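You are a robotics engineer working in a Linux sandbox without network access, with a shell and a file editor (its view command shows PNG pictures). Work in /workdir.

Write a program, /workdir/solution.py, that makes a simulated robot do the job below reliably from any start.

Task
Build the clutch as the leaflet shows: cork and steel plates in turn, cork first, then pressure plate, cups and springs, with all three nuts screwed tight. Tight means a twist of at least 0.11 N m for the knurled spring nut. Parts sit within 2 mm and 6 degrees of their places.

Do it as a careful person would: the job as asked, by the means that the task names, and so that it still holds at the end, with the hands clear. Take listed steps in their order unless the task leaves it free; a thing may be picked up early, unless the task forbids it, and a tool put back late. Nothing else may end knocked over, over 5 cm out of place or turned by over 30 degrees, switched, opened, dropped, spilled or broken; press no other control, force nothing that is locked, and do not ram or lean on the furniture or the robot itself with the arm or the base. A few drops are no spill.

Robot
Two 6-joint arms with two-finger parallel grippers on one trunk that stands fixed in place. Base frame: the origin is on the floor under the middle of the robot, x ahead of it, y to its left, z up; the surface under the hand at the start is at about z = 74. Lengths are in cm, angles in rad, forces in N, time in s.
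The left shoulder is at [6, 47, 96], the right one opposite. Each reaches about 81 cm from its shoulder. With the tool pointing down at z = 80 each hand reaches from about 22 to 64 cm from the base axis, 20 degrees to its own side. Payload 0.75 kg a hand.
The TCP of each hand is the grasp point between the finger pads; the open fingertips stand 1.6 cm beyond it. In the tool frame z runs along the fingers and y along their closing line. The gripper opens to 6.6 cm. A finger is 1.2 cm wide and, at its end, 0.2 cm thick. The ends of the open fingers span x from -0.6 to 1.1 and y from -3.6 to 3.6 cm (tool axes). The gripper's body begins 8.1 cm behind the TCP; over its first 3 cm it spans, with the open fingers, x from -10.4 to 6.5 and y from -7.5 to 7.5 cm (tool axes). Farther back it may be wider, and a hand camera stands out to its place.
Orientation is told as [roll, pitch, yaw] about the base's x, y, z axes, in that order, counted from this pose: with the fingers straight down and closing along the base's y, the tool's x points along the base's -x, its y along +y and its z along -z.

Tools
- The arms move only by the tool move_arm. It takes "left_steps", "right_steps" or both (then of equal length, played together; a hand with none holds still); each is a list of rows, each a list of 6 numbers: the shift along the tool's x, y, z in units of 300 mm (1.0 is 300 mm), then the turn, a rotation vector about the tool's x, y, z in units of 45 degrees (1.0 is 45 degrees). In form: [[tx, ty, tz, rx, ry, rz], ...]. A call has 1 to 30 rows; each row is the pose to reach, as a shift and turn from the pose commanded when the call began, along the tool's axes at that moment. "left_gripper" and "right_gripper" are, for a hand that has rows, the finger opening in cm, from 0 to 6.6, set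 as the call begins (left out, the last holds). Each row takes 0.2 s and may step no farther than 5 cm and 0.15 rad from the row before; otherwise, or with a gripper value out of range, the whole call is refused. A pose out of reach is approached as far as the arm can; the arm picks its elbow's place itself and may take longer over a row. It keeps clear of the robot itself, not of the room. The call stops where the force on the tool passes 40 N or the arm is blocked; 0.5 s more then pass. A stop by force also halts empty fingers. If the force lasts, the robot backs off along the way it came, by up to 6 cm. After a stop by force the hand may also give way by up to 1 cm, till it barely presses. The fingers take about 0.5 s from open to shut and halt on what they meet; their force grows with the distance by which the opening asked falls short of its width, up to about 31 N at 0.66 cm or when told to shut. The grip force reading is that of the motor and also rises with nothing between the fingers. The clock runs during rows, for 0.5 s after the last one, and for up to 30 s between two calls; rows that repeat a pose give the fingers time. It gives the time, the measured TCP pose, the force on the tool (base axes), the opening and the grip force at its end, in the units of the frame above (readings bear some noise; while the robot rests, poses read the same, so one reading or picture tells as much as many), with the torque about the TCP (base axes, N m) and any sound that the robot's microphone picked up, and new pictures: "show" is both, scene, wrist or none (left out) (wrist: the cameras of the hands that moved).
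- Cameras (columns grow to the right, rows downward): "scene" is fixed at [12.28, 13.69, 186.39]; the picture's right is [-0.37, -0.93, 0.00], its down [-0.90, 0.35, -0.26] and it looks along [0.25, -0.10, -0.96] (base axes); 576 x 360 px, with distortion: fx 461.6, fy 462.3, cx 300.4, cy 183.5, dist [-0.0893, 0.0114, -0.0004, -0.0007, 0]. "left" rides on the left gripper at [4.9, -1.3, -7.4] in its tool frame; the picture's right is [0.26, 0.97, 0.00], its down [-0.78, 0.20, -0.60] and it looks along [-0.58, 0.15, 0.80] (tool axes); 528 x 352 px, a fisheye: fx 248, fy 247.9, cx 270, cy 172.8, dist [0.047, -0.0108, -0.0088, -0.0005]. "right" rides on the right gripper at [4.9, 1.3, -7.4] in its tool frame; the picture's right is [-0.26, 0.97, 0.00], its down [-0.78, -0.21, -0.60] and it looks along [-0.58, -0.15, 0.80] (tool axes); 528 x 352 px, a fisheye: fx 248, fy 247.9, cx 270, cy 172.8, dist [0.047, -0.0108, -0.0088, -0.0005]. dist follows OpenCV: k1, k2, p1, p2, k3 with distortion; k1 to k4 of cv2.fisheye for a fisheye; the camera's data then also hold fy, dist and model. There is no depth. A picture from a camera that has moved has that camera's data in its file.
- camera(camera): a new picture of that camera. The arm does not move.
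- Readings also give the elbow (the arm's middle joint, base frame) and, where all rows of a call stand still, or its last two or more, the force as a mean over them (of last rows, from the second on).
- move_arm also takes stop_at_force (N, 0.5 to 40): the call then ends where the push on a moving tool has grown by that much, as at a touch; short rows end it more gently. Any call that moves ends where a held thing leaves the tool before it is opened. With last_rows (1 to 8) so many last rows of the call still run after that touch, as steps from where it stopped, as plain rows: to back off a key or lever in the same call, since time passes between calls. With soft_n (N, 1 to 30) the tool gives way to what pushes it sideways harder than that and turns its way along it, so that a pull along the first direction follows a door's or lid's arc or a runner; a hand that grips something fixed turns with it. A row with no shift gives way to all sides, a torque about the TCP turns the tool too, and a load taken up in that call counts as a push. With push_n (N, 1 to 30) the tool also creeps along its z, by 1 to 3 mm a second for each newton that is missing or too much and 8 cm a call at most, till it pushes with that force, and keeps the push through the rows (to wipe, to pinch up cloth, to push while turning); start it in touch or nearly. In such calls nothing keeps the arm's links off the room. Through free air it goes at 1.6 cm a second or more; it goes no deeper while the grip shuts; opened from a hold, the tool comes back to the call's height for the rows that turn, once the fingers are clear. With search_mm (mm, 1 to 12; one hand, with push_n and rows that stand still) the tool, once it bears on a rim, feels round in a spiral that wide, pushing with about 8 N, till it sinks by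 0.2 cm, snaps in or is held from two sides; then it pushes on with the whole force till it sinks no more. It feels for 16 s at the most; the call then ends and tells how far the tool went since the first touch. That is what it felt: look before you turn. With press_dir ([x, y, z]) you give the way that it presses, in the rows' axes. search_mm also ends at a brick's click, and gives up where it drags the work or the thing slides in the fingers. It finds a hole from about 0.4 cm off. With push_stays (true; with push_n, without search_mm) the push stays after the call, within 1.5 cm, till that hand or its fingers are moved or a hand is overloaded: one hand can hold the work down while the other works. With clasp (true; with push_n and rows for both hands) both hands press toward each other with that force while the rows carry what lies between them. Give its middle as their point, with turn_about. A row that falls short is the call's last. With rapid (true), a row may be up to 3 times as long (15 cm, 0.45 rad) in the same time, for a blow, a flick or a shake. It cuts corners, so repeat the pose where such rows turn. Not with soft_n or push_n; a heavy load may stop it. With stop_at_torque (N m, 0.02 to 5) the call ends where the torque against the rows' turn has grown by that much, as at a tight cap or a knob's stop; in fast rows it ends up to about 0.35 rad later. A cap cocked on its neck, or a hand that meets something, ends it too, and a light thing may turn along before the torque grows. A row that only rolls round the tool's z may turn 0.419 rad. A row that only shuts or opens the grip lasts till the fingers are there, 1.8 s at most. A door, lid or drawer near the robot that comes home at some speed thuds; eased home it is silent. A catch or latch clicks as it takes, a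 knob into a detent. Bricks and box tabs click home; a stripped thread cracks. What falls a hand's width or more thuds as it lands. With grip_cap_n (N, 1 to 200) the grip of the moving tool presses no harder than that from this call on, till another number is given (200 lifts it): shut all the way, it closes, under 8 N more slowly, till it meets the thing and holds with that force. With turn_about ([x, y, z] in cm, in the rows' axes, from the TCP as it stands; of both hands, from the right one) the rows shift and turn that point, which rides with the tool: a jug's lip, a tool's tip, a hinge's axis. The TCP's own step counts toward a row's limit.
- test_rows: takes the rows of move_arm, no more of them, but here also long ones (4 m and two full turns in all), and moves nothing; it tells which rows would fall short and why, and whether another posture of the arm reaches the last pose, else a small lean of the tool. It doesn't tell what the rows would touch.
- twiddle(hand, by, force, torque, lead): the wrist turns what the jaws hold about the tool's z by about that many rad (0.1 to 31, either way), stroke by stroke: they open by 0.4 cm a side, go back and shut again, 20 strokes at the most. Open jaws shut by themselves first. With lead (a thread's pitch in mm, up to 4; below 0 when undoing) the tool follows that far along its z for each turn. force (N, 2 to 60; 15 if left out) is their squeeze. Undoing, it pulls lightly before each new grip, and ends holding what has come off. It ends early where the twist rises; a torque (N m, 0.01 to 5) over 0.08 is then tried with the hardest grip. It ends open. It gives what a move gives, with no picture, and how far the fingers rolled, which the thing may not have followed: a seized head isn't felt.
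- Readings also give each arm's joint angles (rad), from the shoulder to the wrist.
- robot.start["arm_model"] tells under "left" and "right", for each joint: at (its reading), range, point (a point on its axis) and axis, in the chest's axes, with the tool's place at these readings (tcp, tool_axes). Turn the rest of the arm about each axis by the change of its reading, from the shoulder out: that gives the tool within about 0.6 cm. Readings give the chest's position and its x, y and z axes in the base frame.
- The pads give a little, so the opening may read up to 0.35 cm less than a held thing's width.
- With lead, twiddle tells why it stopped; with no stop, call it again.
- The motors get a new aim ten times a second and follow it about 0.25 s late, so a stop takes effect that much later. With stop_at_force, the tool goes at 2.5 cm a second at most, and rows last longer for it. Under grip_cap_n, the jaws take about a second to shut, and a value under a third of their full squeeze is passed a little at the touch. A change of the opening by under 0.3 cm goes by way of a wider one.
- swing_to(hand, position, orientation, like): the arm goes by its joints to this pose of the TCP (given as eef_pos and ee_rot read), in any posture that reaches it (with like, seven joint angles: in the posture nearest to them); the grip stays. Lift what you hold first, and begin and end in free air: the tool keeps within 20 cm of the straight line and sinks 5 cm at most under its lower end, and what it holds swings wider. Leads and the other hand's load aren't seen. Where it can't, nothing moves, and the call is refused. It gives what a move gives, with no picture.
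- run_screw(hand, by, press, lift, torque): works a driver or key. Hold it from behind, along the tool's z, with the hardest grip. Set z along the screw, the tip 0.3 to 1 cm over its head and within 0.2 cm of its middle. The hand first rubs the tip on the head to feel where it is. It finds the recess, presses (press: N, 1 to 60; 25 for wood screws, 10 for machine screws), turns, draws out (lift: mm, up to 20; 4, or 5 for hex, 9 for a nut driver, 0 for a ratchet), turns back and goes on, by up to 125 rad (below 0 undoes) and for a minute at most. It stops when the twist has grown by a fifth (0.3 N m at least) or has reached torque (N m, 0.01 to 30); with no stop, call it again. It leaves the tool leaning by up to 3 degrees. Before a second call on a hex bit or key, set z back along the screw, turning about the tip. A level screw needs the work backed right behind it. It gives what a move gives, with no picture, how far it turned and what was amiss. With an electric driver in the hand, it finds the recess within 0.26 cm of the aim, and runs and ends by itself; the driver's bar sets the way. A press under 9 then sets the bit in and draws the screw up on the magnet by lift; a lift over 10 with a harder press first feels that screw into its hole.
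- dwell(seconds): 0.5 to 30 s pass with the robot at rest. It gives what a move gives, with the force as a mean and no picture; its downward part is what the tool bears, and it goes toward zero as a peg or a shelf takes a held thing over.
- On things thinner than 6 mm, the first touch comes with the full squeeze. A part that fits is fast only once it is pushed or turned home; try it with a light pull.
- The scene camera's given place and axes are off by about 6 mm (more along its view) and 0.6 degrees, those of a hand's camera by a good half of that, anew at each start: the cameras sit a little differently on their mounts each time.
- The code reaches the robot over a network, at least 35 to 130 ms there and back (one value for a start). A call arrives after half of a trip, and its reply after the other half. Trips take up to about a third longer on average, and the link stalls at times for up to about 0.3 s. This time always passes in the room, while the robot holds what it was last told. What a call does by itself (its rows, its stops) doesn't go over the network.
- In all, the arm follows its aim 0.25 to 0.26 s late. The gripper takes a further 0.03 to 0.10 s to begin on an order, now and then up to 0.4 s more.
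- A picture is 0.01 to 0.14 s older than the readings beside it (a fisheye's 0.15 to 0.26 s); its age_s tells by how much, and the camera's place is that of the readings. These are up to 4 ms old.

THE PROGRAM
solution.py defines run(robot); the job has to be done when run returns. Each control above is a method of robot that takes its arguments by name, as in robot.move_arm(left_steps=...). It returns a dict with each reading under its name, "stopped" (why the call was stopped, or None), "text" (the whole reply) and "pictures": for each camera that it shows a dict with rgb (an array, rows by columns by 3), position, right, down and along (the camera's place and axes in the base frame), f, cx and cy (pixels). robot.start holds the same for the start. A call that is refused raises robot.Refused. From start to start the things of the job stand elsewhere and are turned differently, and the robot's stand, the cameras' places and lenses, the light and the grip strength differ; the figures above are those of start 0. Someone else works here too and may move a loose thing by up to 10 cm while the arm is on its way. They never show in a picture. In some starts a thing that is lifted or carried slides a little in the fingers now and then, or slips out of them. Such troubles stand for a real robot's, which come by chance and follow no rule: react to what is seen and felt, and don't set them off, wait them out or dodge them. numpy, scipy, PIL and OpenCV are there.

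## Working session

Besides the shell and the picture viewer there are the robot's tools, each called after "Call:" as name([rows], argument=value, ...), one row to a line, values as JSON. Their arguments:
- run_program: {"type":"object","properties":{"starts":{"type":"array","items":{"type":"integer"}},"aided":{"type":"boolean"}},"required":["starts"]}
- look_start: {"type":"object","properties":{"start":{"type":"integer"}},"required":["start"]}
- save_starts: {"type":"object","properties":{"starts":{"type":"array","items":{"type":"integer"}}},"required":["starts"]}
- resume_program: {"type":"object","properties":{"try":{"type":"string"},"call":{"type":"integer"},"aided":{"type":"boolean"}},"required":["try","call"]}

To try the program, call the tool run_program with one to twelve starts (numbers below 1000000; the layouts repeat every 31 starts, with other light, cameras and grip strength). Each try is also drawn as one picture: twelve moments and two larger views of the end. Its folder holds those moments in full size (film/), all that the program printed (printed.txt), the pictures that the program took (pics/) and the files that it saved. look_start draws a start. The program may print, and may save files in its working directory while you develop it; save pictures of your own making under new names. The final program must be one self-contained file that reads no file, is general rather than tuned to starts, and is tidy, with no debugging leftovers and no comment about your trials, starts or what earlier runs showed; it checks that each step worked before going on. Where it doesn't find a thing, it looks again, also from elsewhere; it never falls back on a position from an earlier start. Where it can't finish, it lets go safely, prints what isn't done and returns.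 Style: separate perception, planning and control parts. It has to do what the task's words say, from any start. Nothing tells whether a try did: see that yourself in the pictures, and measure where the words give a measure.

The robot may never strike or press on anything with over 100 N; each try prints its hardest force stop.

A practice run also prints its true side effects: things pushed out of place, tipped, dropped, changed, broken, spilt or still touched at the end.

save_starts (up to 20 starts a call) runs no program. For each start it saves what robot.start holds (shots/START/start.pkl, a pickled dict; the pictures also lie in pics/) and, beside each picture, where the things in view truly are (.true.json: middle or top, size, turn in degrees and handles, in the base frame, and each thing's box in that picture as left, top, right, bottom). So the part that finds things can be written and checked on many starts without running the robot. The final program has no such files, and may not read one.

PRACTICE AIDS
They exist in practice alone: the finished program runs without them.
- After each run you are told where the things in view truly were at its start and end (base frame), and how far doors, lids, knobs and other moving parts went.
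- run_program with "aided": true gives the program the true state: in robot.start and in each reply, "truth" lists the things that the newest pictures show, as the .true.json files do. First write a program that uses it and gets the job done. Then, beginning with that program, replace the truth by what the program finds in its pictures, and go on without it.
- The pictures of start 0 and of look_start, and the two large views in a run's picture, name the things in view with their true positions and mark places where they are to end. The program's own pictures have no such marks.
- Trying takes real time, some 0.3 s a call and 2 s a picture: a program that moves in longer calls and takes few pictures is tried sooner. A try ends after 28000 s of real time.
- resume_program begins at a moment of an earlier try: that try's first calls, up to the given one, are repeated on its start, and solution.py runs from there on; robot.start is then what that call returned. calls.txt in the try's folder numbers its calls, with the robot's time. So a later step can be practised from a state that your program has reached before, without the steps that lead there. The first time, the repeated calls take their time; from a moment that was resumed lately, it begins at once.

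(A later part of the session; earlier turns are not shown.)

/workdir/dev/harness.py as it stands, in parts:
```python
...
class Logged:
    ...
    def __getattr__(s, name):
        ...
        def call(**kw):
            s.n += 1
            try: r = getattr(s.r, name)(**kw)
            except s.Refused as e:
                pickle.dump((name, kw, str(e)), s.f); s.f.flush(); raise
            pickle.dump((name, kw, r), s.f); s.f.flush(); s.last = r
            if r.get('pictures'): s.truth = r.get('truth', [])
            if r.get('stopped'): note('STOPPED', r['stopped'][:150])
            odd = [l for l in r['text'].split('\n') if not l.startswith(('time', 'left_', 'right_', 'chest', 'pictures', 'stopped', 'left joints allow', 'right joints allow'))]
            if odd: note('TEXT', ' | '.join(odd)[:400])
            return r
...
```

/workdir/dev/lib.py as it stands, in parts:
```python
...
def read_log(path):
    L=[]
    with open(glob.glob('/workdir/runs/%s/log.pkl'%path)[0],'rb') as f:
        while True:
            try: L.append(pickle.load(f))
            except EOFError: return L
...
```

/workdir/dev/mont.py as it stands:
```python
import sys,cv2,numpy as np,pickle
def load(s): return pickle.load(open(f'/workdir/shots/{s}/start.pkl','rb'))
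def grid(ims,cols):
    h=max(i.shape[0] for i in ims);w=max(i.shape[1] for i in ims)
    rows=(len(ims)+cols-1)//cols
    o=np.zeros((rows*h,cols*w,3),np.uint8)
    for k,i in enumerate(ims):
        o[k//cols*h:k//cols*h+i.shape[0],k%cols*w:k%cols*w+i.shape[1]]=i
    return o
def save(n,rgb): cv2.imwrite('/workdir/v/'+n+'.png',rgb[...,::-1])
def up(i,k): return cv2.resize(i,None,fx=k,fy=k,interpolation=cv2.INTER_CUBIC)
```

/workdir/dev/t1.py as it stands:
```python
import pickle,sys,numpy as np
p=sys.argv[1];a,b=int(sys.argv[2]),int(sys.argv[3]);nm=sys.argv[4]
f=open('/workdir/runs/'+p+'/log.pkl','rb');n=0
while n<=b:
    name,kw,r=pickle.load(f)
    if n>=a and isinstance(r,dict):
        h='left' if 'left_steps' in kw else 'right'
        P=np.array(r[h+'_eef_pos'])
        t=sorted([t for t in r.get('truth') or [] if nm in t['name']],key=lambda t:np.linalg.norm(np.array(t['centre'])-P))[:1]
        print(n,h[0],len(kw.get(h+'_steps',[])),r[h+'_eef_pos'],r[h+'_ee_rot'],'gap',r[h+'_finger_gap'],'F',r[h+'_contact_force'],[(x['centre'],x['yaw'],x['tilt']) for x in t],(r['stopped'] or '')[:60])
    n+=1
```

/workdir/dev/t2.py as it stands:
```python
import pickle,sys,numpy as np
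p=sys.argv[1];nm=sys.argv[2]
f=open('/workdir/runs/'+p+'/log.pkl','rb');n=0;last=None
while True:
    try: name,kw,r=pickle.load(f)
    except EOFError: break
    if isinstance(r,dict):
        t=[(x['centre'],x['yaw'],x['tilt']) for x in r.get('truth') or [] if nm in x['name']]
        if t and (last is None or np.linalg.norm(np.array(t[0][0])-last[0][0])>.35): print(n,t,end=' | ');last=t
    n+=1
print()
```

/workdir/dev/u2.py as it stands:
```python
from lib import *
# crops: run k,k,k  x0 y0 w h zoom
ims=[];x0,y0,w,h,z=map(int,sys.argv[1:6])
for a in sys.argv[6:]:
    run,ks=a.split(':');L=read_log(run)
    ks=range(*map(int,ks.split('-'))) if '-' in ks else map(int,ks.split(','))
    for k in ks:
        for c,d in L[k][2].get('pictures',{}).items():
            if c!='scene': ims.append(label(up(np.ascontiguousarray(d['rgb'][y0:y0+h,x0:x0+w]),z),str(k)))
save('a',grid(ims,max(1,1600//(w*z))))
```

```bash
cd /workdir; awk -F'[][]' '$2>=500' runs/024_start62/notes.txt | grep -v "edge\|  basket\|back \|hold \|spin\|turns\|pull\|after" | cut -c1-210 | head -90; cd dev;  python3 t2.py 024_start62 nut | tail -30
```

```text
[516] STOPPED stopped in row 3 (left hand): the torque grew by the amount asked; the commanded pose is now the measured one
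[525] STOPPED stopped in row 6 (left hand): the torque grew by the amount asked; the commanded pose is now the measured one
[528] NUT DONE ('TRUE', [45.9, -0.8, 74.7], 176.0, 90) ('TRUE', [50.5, 8.7, 78.3], -88.0, 0)
[528] SEAT nut sim 1203 real 2487
[528] MOVE nut 3.95 right 30 False [58.75 -7.39 74.77] yaw -0.0 lean 0.1
[530] sight nut [59.11 -7.07 74.78] yaw 0.0 lean 0.2 0.27 100 [0.35 0.32 0.01] ('TRUE', [45.9, -0.8, 74.7], 176.0, 90)
[530]    there nut 0.27 0.17 0.76
[531] sight nut [59.06 -7.05 74.8 ] yaw 0.0 lean 0.1 0.23 98 [-0.05  0.02  0.02] ('TRUE', [45.9, -0.8, 74.7], 176.0, 90)
[531]    there nut 0.23 0.08 0.74
[531] SETBACK the nut is not where it was
[533] suspect nut 0.24 [58.61 -7.32 75.4 ] yaw 0.0 lean 0.0
[534] identify nut [59.24 -7.02 74.66] yaw -170.0 lean 89.9 0.28 98 ('TRUE', [45.9, -0.8, 74.7], 176.0, 90)
[534]    there nut 0.28 0.19 0.87
[534] MOVE nut 6.74 right 62 True [59.24 -7.02 74.66] yaw -170.0 lean 89.9
[535] sight nut [59.3  -7.59 74.73] yaw -177.1 lean 89.9 0.43 39 [ 0.06 -0.57  0.07] ('TRUE', [45.9, -0.8, 74.7], 176.0, 90)
[535]    there nut 0.43 0.15 0.71
[536] sight nut [59.23 -7.56 74.72] yaw 174.1 lean 89.9 0.31 66 [-0.06  0.03 -0.01] ('TRUE', [45.9, -0.8, 74.7], 176.0, 90)
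[536]    there nut 0.31 0.15 0.55
[536] SETBACK the nut is not where it was
[538] suspect nut 0.24 [58.8  -7.34 75.4 ] yaw 0.0 lean 0.0
[539] identify nut [59.28 -6.79 74.71] yaw 77.6 lean 90.0 0.28 98 ('TRUE', [45.9, -0.8, 74.7], 176.0, 90)
[539]    there nut 0.28 0.14 0.75
[539] MOVE nut 10.68 left -90 False [46.14 -0.89 74.63] yaw 84.4 lean 90.2
[541] sight nut [46.24 -1.1  74.68] yaw 87.8 lean 90.0 0.38 98 [ 0.11 -0.21  0.05] ('TRUE', [45.9, -0.8, 74.7], 176.0, 90)
[541]    there nut 0.38 0.24 0.72
[542] sight nut [46.3  -1.11 74.78] yaw 87.8 lean 89.9 0.46 98 [ 0.06 -0.01  0.09] ('TRUE', [45.9, -0.8, 74.7], 176.0, 90)
[542]    there nut 0.46 0.27 0.70
[546] gap 1.36 of 1.46 [-0.06  0.01 -0.09 -0.  ]
[547] held [ 0.01  0.04  0.04 -0.   -0.96 -0.38] 0.51 64 gap 1.36 [46.38 -1.1  79.44] yaw -106.8 lean 91.1 ('TRUE', [45.9, -0.8, 79.4], 178.0, 91)
[548] held [ 0.02  0.01 -0.03 -0.   -0.07  0.07] 0.67 63 gap 1.36 [31.96  9.76 79.49] yaw -56.2 lean 90.7 ('TRUE', [31.5, 10.0, 79.6], -146.0, 91)
[551] put miss [ 0.03  0.04  0.08 -0.  ]
[553] sight nut [31.51  9.75 74.64] yaw -52.8 lean 89.9 0.38 93 [-0.1  -0.11 -0.09] ('TRUE', [31.1, 10.0, 74.8], -145.0, 90)
[553]    there nut 0.38 0.31 0.72
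[553] MOVE nut 6.44 left -62 True [31.51  9.75 74.64] yaw -52.8 lean 89.9
[554] sight nut [31.63  9.74 74.69] yaw -54.9 lean 89.9 0.54 98 [ 0.12 -0.01  0.05] ('TRUE', [31.1, 10.0, 74.8], -145.0, 90)
[554]    there nut 0.54 0.41 0.94
[555] sight nut [31.54  9.86 74.74] yaw -55.6 lean 90.0 0.47 98 [-0.09  0.12  0.05] ('TRUE', [31.1, 10.0, 74.8], -145.0, 90)
[555]    there nut 0.47 0.32 0.90
[561] TEXT stops so far: 1, the hardest at 43 N
[562] TEXT stops so far: 1, the hardest at 43 N
[562] MOVE nut 5.48 left -62 True [31.54  9.86 74.74] yaw -55.6 lean 90.0
[563] TEXT stops so far: 1, the hardest at 43 N
[563] sight nut [31.61  9.65 74.74] yaw -55.9 lean 89.9 0.56 98 [ 0.08 -0.21  0.  ] ('TRUE', [31.1, 10.0, 74.8], -145.0, 90)
[563]    there nut 0.56 0.46 0.96
[564] TEXT stops so far: 1, the hardest at 43 N
[564] sight nut [31.5   9.69 74.79] yaw -54.8 lean 89.9 0.44 100 [-0.11  0.04  0.06] ('TRUE', [31.1, 10.0, 74.8], -145.0, 90)
[564]    there nut 0.44 0.32 0.93
[565] TEXT stops so far: 1, the hardest at 43 N
[566] TEXT stops so far: 1, the hardest at 43 N
[567] TEXT stops so far: 1, the hardest at 43 N
[568] TEXT stops so far: 1, the hardest at 43 N
[569] TEXT stops so far: 1, the hardest at 43 N
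[570] TEXT stops so far: 1, the hardest at 43 N
[571] TEXT stops so far: 1, the hardest at 43 N
[572] TEXT stops so far: 1, the hardest at 43 N
[573] TEXT stops so far: 1, the hardest at 43 N
[573] gap 1.39 of 1.46 [-0.18  0.07 -0.29 -0.01]
[574] TEXT stops so far: 1, the hardest at 43 N
[574] held [ 0.01  0.03 -0.01  0.26 -0.14  0.51] 0.72 64 gap 1.39 [31.52  9.76 79.46] yaw -40.4 lean 90.2 ('TRUE', [31.1, 10.0, 79.4], -145.0, 90)
[575] TEXT stops so far: 1, the hardest at 43 N
[575] held [-0.03 -0.    0.01 -0.04 -0.01 -0.07] 0.57 65 gap 1.39 [49.78 10.46 86.15] yaw -143.3 lean 1.5 ('TRUE', [49.3, 10.6, 86.1], 129.0, 1)
[575]   in basket [-1.93 -1.04 12.01] yaw -57.0 lean 0.5
[576] TEXT stops so far: 1, the hardest at 43 N
[577] TEXT stops so far: 1, the hardest at 43 N
[577] held [ 0.01 -0.   -0.   -0.02 -0.13 -0.04] 0.55 65 gap 1.39 [49.83 10.37 84.1 ] yaw -146.6 lean 1.6 ('TRUE', [49.4, 10.5, 84.0], 126.0, 1)
[577]   in basket [-1.76 -1.16 10.01] yaw -58.9 lean 0.3
[578] TEXT stops so far: 1, the hardest at 43 N
[579] TEXT stops so far: 1, the hardest at 43 N
[579] lined [-0.04 -0.01 -0.2   0.  ]
[580] TEXT stops so far: 1, the hardest at 43 N
[581] TEXT stops so far: 1, the hardest at 43 N
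[581] nut down [ 0.11  0.03  0.03 -0.01]
[582] TEXT stops so far: 1, the hardest at 43 N
[582] felt in [ 0.05  0.    0.18 -0.01]
[583] TEXT stops so far: 1, the hardest at 43 N
[583] nut turned [-0.03  0.12  0.49  0.79] [-0.22  0.05  0.12]
[584] TEXT stops so far: 1, the hardest at 43 N
[584] nut lifted [ 0.07 -0.03 -0.02  0.01]
[585] TEXT stops so far: 1, the hardest at 43 N
[586] TEXT stops so far: 1, the hardest at 43 N
[587] TEXT stops so far: 1, the hardest at 43 N
[588] TEXT stops so far: 1, the hardest at 43 N
[589] TEXT stops so far: 1, the hardest at 43 N
[590] TEXT stops so far: 1, the hardest at 43 N
[591] TEXT stops so far: 1, the hardest at 43 N
[592] TEXT stops so far: 1, the hardest at 43 N
[593] TEXT stops so far: 1, the hardest at 43 N
[594] TEXT stops so far: 1, the hardest at 43 N
[595] TEXT stops so far: 1, the hardest at 43 N
[596] TEXT stops so far: 1, the hardest at 43 N
0 [([45.9, -0.8, 74.7], 176.0, 90)] | 547 [([45.9, -0.8, 79.4], 178.0, 91)] | 548 [([31.5, 10.0, 79.6], -146.0, 91)] | 549 [([31.0, 10.2, 75.9], -145.0, 90)] | 550 [([31.1, 10.1, 75.0], -145.0, 90)] | 552 [([31.0, 9.9, 74.7], -145.0, 90)] | 574 [([31.1, 10.0, 79.4], -145.0, 90)] | 575 [([49.3, 10.6, 86.1], 129.0, 1)] | 576 [([49.4, 10.5, 85.1], 126.0, 1)] | 577 [([49.4, 10.5, 84.0], 126.0, 1)] | 580 [([49.5, 10.7, 83.4], 124.0, 3)] | 581 [([49.4, 10.5, 83.1], 121.0, 0)] | 619 [([49.3, 10.6, 82.7], 28.0, 0)] | 
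```

```bash
cd /workdir; sed -i "s/'stopped', 'left joints allow'/'stopped', 'stops so far', 'left joints allow'/" dev/harness.py; awk -F'[][]' '$2>=600' runs/024_start62/notes.txt | grep -v "edge\|  basket\|back \|hold \|spin\|turns\|pull\|after\|stops so far\|STOPPED" | cut -c1-210 | head -40; cd dev; python3 t1.py 024_start62 555 562 nut;  python3 u2.py 130 60 300 200 1 024_start62:530,531,534,535,536,539; python3 - <<'E'
from lib import *
L=read_log('024_start62')
for k in range(len(L)):
    for t in L[k][2].get('truth',[]) if isinstance(L[k][2],dict) else []:
        if 'nut' in t['name'] and t['centre'][0]>55: print(k,t['centre'],t['yaw'],t['tilt'])
E
```

```text
[690] NUT DONE ('TRUE', [49.1, 10.8, 82.5], 101.0, 0) ('TRUE', [50.2, 9.0, 78.3], -87.0, 0)
[690] SEAT nut sim 1499 real 3192
[690] MOVE nut inf None None True [59.28 -6.79 74.71] yaw 77.6 lean 90.0
[690] MAKE ROOM None
[690] IMPASSE the nut cannot be taken from where it lies
[691] END sim 1507 real 3201 cpu 359 rss 331
555 l 5 [30.74, 10.31, 77.69] [0.316, -0.459, -1.119] gap 3.99 F [0.1, -1.1, 1.6] [([31.1, 10.0, 74.8], -145.0, 90)] 
556 l 1 [30.95, 10.39, 77.19] [0.33, -0.459, -1.124] gap 2.46 F [0.0, 1.2, 1.7] [([31.1, 10.0, 74.8], -145.0, 90)] 
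557 l 3 [30.95, 10.58, 76.31] [0.335, -0.454, -1.126] gap 2.44 F [-1.3, 0.4, 2.0] [([31.1, 10.0, 74.8], -145.0, 90)] 
558 l 1 [30.95, 10.55, 76.3] [0.337, -0.457, -1.126] gap 2.37 F [-7.3, 9.9, 14.9] [([31.1, 10.0, 74.8], -145.0, 90)] 
559 l 1 [30.96, 10.51, 76.26] [0.34, -0.456, -1.136] gap 2.38 F [-11.9, 15.1, 22.1] [([31.1, 10.0, 74.8], -145.0, 90)] 
560 l 1 [30.96, 10.5, 76.25] [0.342, -0.459, -1.136] gap 2.35 F [-13.1, 19.0, 28.1] [([31.1, 10.0, 74.8], -145.0, 90)] 
561 l 1 [31.03, 10.58, 76.32] [0.344, -0.466, -1.126] gap 2.62 F [-2.3, 4.0, 6.1] [([31.1, 10.0, 74.8], -145.0, 90)] stopped in row 1 (left hand): the force on the tool passed i
562 l 6 [31.02, 10.23, 81.22] [0.337, -0.478, -1.129] gap 2.32 F [0.1, -0.2, -2.8] [([31.1, 10.0, 74.8], -145.0, 90)] 
38 [58.6, -6.8, 74.7] -94.0 90
39 [58.6, -6.8, 74.7] -94.0 90
42 [58.6, -6.8, 74.7] -94.0 90
43 [58.6, -6.8, 74.7] -94.0 90
44 [58.6, -6.8, 74.7] -94.0 90
45 [58.6, -6.8, 74.7] -94.0 90
46 [58.6, -6.8, 74.7] -94.0 90
47 [58.6, -6.8, 74.7] -94.0 90
48 [58.6, -6.8, 74.7] -94.0 90
87 [58.6, -6.8, 74.7] -94.0 90
88 [58.6, -6.8, 74.7] -94.0 90
89 [58.6, -6.8, 74.7] -94.0 90
90 [58.6, -6.8, 74.7] -94.0 90
91 [58.6, -6.8, 74.7] -94.0 90
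92 [58.6, -6.8, 74.7] -94.0 90
127 [58.6, -6.8, 74.7] -94.0 90
128 [58.6, -6.8, 74.7] -94.0 90
129 [58.6, -6.8, 74.7] -94.0 90
130 [58.6, -6.8, 74.7] -94.0 90
131 [58.6, -6.8, 74.7] -94.0 90
132 [58.6, -6.8, 74.7] -94.0 90
133 [58.6, -6.8, 74.7] -94.0 90
160 [58.6, -6.8, 74.7] -94.0 90
161 [58.6, -6.8, 74.7] -94.0 90
162 [58.6, -6.8, 74.7] -94.0 90
163 [58.6, -6.8, 74.7] -94.0 90
164 [58.6, -6.8, 74.7] -94.0 90
165 [58.6, -6.8, 74.7] -94.0 90
166 [58.6, -6.8, 74.7] -94.0 90
167 [58.6, -6.8, 74.7] -94.0 90
181 [58.6, -6.8, 74.7] -94.0 90
182 [58.6, -6.8, 74.7] -94.0 90
183 [58.6, -6.8, 74.7] -94.0 90
184 [58.6, -6.8, 74.7] -94.0 90
185 [58.6, -6.8, 74.7] -94.0 90
186 [58.6, -6.8, 74.7] -94.0 90
```

View /workdir/v/a.png

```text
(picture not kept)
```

```bash
cd /workdir; sed -n 150,416p src/c_vision.py
```

```text
    return np.nan_to_num(middle * count / (count + 0.5)).astype(np.float32)


def edge_directions(slope_x, slope_y, free, faint, blur):
    """Cosine and sine of twice the direction across the edges, weighted by their presence."""
    xx, yy, xy = (np.einsum("ijk,ijk->ij", a, b) for a, b in (
        (slope_x, slope_x), (slope_y, slope_y), (slope_x, slope_y)))
    weight = free / (xx + yy + np.float32(2 * faint ** 2))
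    return cv2.GaussianBlur(np.dstack([(xx - yy) * weight, 2 * xy * weight]), (0, 0), blur)


def sample(image, pixels, method=cv2.INTER_LINEAR):
    grid = np.ascontiguousarray(pixels, np.float32)
    grid = grid.reshape(-1, 1, 2) if grid.ndim < 3 else grid.reshape(-1, *grid.shape[-2:])
    return cv2.remap(image, grid, None, method).reshape(pixels.shape[:-1] + image.shape[2:])


def disc(radius):
    steps = np.arange(-int(radius), int(radius) + 1)
    return (np.hypot(steps[:, None], steps) <= radius).astype(np.float32)


def edge_scores(picture, shape, poses, blur=1.5):
    """How well a shape's edges match the picture at each of some poses close to each other."""
    poses = np.asarray(poses)
    points, tangents, seen = shape.edges(picture.eye_in(poses[len(poses) // 2]))
    keep = np.flatnonzero(seen)[::1 + seen.sum() // 260]
    points, tangents, scores = points[keep].astype(np.float32), tangents[keep].astype(np.float32), []
    for local in np.array_split((inverse(picture.camera) @ poses).astype(np.float32), 1 + len(poses) // 300):
        turns = local[:, :3, :3].transpose(0, 2, 1)
        places = points @ turns + local[:, None, :3, 3]
        pixels = picture.pixels(places)
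        x, y = np.moveaxis(picture.pixels(places + 0.02 * tangents @ turns) - pixels, -1, 0)
        field = sample(picture.edge_directions(blur), pixels)
        match = (field[..., 0] * (y * y - x * x) - field[..., 1] * 2 * x * y) / (x * x + y * y + 1e-9)
        scores.append(match.sum(axis=1) / (picture.shows(pixels).sum(axis=1) + 0.25 * len(keep)))
    return np.concatenate(scores)


def slid(start, reach, spacing, yaws=(0.0,)):
    """Poses on a level grid round a pose, each turned about its own z by the yaws."""
    count = int(round(reach / spacing))
    shifts = np.arange(-count, count + 1) * spacing
    turned = np.array([start @ pose(rot_z(yaw)) for yaw in yaws])
    poses = np.tile(turned, (len(shifts), len(shifts), 1, 1, 1))
    poses[..., 0, 3] += shifts[:, None, None]
    poses[..., 1, 3] += shifts[None, :, None]
    return poses.reshape(-1, 4, 4)


def edge_offsets(picture, place, points, tangents, spread):
    """Looks across each model edge for the picture's edges.

    Gives the offsets in pixels, their weights, how the offsets answer a step of the
    shape, and how well each point is borne out where it stands.
    """
    local = inverse(picture.camera) @ place
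    places = apply(local, points)
    pixels = picture.pixels(places)
    motion = np.stack([(picture.pixels(places + 1e-3 * local[:3, k]) - pixels) / 1e-3 for k in range(3)], -1)
    along = unit(np.einsum("nij,nj->ni", motion, tangents))
    across = np.c_[along[:, 1], -along[:, 0]]
    pull = np.einsum("ni,nij->nj", across, motion)
    reach = 2.5 * spread + 1.5
    offsets = np.linspace(-reach, reach, 2 * int(min(reach / 0.5, max(12, reach))) + 1)
    probes = pixels[:, None] + offsets[None, :, None] * across[:, None]
    slope_x, slope_y = sample(picture.slope_x, probes), sample(picture.slope_y, probes)
    normal = np.linalg.norm(slope_x * across[:, :1, None] + slope_y * across[:, 1:, None], axis=2)
    skew = np.linalg.norm(slope_x * along[:, :1, None] + slope_y * along[:, 1:, None], axis=2)
    before, here, after = normal[:, :-2], normal[:, 1:-1], normal[:, 2:]
    peak = (here > before) & (here >= after) & picture.shows(probes)[:, 1:-1]
    nudge = np.clip(0.5 * (after - before) / np.maximum(2 * here - before - after, 1e-6), -0.5, 0.5)
    found = offsets[1:-1] + nudge * (offsets[1] - offsets[0])
    strength = peak * np.maximum(here ** 2 - 3 * skew[:, 1:-1] ** 2, 0)
    strength /= strength + picture.faint ** 2 + 0.1 * strength.max(axis=1, keepdims=True)
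    chance = strength * np.exp(-0.5 * (found / spread) ** 2)
    total = chance.sum(axis=1) + 1e-9
    mean = (chance * found).sum(axis=1) / total
    variance = (chance * found ** 2).sum(axis=1) / total - mean ** 2
    weight = total / (total + 0.25) / (variance + 0.15 + 0.1 * spread ** 2)
    borne = (strength * np.exp(-0.5 * (found / 0.7) ** 2)).max(axis=1)
    return mean, weight, np.c_[pull, np.cross(points, pull)], borne


def doubt(shift, rise, lean, spin):
    """Information matrix of a guessed pose from its spreads in cm and degrees."""
    return np.diag(1 / np.array([shift, shift, rise, lean * DEG, lean * DEG, spin * DEG]) ** 2)


def in_axes(information, rotation):
    """An information matrix for a frame whose axes are the columns of a rotation."""
    both = np.kron(np.eye(2), rotation)
    return both.T @ information @ both


def fit_shape(picture, shape, guess, prior, spreads=(2.5, 2, 1.5, 1, 0.8, 0.7), start=None):
    """Draws a shape onto the picture's edges; `prior` tells how far the guess is trusted."""
    place = guess if start is None else start
    for spread in spreads:
        points, tangents, seen = shape.edges(picture.eye_in(place))
        seen = seen & picture.shows(picture.project(apply(place, points)))
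        if seen.sum() < 8:
            return Fit(guess, np.zeros((6, 6)), 0.0, 0)
        for _ in range(2):
            offset, weight, answer, borne = edge_offsets(picture, place, points[seen], tangents[seen], spread)
            weighted = 0.15 * answer.T * weight
            information = weighted @ answer
            step = np.linalg.solve(information + prior, weighted @ offset + prior @ step_between(place, guess))
            place = place @ step_pose(step)
    return Fit(place, information, borne.mean(), int(seen.sum()))


def find_fingertips(picture, tool, gap):
    """Fits the fingertips near where the tool is thought to be."""
    shape, shifts = Fingertips(gap), np.arange(-0.8, 0.81, 0.1)
    poses = tool @ np.array([pose(None, shift) for shift in itertools.product(shifts, shifts, shifts[2::3])])
    return fit_shape(picture, shape, tool, doubt(0.3, 0.3, 0.35, 0.35),
                     start=poses[np.argmax(edge_scores(picture, shape, poses, 2))])


def merit(fit):
    """How surely a fit shows its shape: well borne out along much of its edges."""
    return fit.support * fit.count / (fit.count + 25)


def find_tray(picture, tray, centre, reach):
    """Looks for a tray near a point on the table; the camera's pose may be far off."""
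    view = LevelView(picture, centre + tray.top * UP, reach + tray.size, 0.4)
    matches = view.matches(tray.outline(), np.arange(-20, 21, 4) * DEG, 0.7, 2)
    return max((fit_shape(picture, tray, raised(place, -tray.top), doubt(2, 2, 4, 3), WIDE_SPREADS)
                for _, place in matches), key=merit)


def find_leaflet(picture, leaflet, guess):
    poses = slid(guess, 16, 1.0, np.arange(-16, 17, 4) * DEG)
    best = np.argsort(-edge_scores(picture, leaflet, poses, 4))[:40:8]
    return max((fit_shape(picture, leaflet, poses[k], doubt(2, 0.3, 0.5, 3), WIDE_SPREADS) for k in best), key=merit)


def turned_fit(picture, shape, guess, prior):
    """Fits a round shape whose centre is about known but not its turn."""
    period = 2 * np.pi / shape.symmetry
    poses = slid(guess, 0.2, 0.2, np.arange(-period / 2, period / 2, 3 * DEG))
    start = poses[np.argmax(edge_scores(picture, shape, poses, 1.0))]
    return fit_shape(picture, shape, start, prior)


def screened_fit(picture, shape, guess, prior, screens):
    """Fits a shape that lies very close to a guess, and that other things partly hide."""
    return fit_shape(picture, Screened(shape, guess, screens, picture.camera), guess, prior, (2, 1.2, 0.8, 0.7))


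def best_turned(picture, shape, fit, prior, screens=()):
    """A part's fit, or one at another turn about its axis if that is clearly better borne out."""
    if not shape.symmetry:
        return fit
    period = 2 * np.pi / shape.symmetry
    poses = slid(fit.pose, 0, 1, wrap(np.arange(6 * DEG, period - 5 * DEG, 2 * DEG), period))
    scores = edge_scores(picture, shape, poses, 1.0).astype(np.float32)
    other = max((screened_fit(picture, shape, poses[k], prior, screens) for k, _ in peaks_of(scores[:, None], 3, 3)), key=merit)
    return other if merit(other) > merit(fit) + 0.03 else fit


def find_plates(picture, shape, centre, reach, count, prior):
    """Fits of a kind of plate that lies about level with a point and within reach of it."""
    view = LevelView(picture, centre, reach + 6, 0.16)
    return [turned_fit(picture, shape, place, prior)
            for score, place in view.matches(shape.outline(), [0.0], 0.16, count) if score > 0.12]


def nearby_fit(picture, shape, guess, prior, reach=0.6):
    """Fits a shape that lies close to a guess."""
    poses = slid(guess, reach, 0.15, (-2 * DEG, 0, 2 * DEG))
    return fit_shape(picture, shape, guess, prior, start=poses[np.argmax(edge_scores(picture, shape, poses))])


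def filling(picture, shape, place):
    """How much a small part's outline is filled with its tint, and how much the tint lies just outside it."""
    steps = np.arange(-2.6, 2.61, 0.2)
    sight = unit(place[:3, 3] - picture.camera[:3, 3])
    across = unit(np.cross(sight, picture.camera[:3, 0]))
    plane = (place[:3, 3] + steps[:, None, None] * across + steps[:, None] * np.cross(sight, across)).reshape(-1, 3)
    rays = plane[:, None] + steps[4:-4:2, None] * unit(plane - picture.camera[:3, 3])[:, None]
    depth = cylinder_distance(apply(inverse(place), rays), shape.radius, shape.bottom, shape.top).min(axis=1)
    pixels = picture.project(plane)
    like, shown = likeness(tones_of(sample(picture.colour, pixels)), shape.tint), picture.shows(pixels)
    return [np.sum(like[zone & shown]) / (np.sum(zone & shown) + 1) for zone in (
        depth < -0.05, (depth > 0.15) & (depth < 0.5))]


def all_round(picture, shape, place):
    """How well the weakest third of a small part's outline is borne out."""
    points, tangents, seen = shape.edges(picture.eye_in(place))
    pixels = picture.project(apply(place, points))
    seen = seen & picture.shows(pixels)
    if seen.sum() < 15:
        return 0.0
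    x, y = (pixels[seen] - picture.project(place[:3, 3])).T
    share = np.exp(5 * np.cos(np.arctan2(y, x)[:, None] - np.arange(12) * np.pi / 6) - 5)
    sectors = edge_offsets(picture, place, points[seen], tangents[seen], 0.8)[3] @ share / (share.sum(axis=0) + 0.5)
    return np.sort(sectors[share.sum(axis=0) > 1])[:4].mean()


def step_across(picture, place, radius, height):
    """How much the lightness of a round body changes across a circle on it."""
    x, y, _ = picture.eye_in(place)
    arcs = [arc(radius, height + shift, 16, np.arctan2(y, x) - 1.1, np.arctan2(y, x) + 1.1)[0] for shift in (-0.17, 0.17)]
    below, above = (tones_of(sample(picture.colour, picture.project(apply(place, points))))[:, 0] for points in arcs)
    return np.abs(above - below).mean()


def is_lying(place):
    return abs(place[2, 2]) < 0.7


def best_slid(picture, shape, guess, reach, spacing):
    """The score and the pose of the best match of a shape within reach of a guess."""
    poses = slid(guess, reach, spacing)
    scores = edge_scores(picture, shape, poses, 1.2)
    return scores.max(), poses[np.argmax(scores)]


def resting_fit(picture, shape, start):
    """Fits a small part that rests about as given."""
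    prior = in_axes(doubt(0.4, 0.12, 0.5, 6 if is_lying(start) else 0.5), start[:3, :3])
    return fit_shape(picture, shape, start, prior, (1.5, 1, 0.8, 0.7))


def is_there(picture, shape, fit):
    """Whether a fit truly shows a part."""
    if isinstance(shape, Plate):
        return merit(fit) > 0.4
    note('   there', shape.name, '%.2f %.2f %.2f' % (fit.support, all_round(picture, shape, fit.pose), filling(picture, shape, fit.pose)[0]))
    return (filling(picture, shape, fit.pose)[0] > 0.55
            and all_round(picture, shape, fit.pose) > (0.23 if isinstance(shape, Cup) else 0.1))


def find_sleeve(picture, shape, feet):
    """Fits a small part that stands or lies in any way near one of some points."""
    def worth(fit):
        inside, outside = filling(picture, shape, fit.pose)
        return (0.5 * fit.support + 0.5 * all_round(picture, shape, fit.pose) + 0.3 * (inside - outside)
                + 0.04 * fit.pose[2, 2])

    starts = [best_slid(picture, shape, shifted(rest, foot), 1.8, 0.15) for foot in feet for rest in shape.rests()]
    starts.sort(key=lambda start: -start[0] - (not is_lying(start[1])))
    fit = max((resting_fit(picture, shape, start) for _, start in starts[:8 + 2 * len(feet)]), key=worth)
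    if isinstance(shape, Nut) and is_lying(fit.pose):
        steps = [step_across(picture, fit.pose, shape.collar, side * shape.shoulder) for side in (1, -1)]
        fit = resting_fit(picture, shape, fit.pose @ pose(rot_x(np.pi * np.argmax(steps))))
    return fit


def find_basket(picture, basket, centre, reach):
    """Looks for the basket near a point on the table: first for its blue base, then for its wall."""
    view = LevelView(picture, centre + basket.base_top * UP, reach + 8, 0.4)
    blue = view.free * (view.colour[..., 2] > 1.2 * view.colour[..., 0] + 4)
    around = cv2.filter2D(blue, -1, disc(9.5 / view.pitch), borderType=cv2.BORDER_CONSTANT)
    base = view.points[around >= 0.9 * around.max()].mean(axis=0)
    view = LevelView(picture, np.array([*base[:2], TABLE + basket.wall_top]), 11, 0.16)
    fits = [turned_fit(picture, basket, raised(place, -basket.wall_top), doubt(0.6, 0.5, 1, 3))
            for _, place in view.matches(basket.outline(), [0.0], 0.16, 3)]
    best = max(fits, key=merit)
    return max((fit_shape(picture, basket, best.pose @ pose(rot_z(k * np.pi / 3)), doubt(0.6, 0.5, 1, 3))
                for k in range(6)), key=merit)
```

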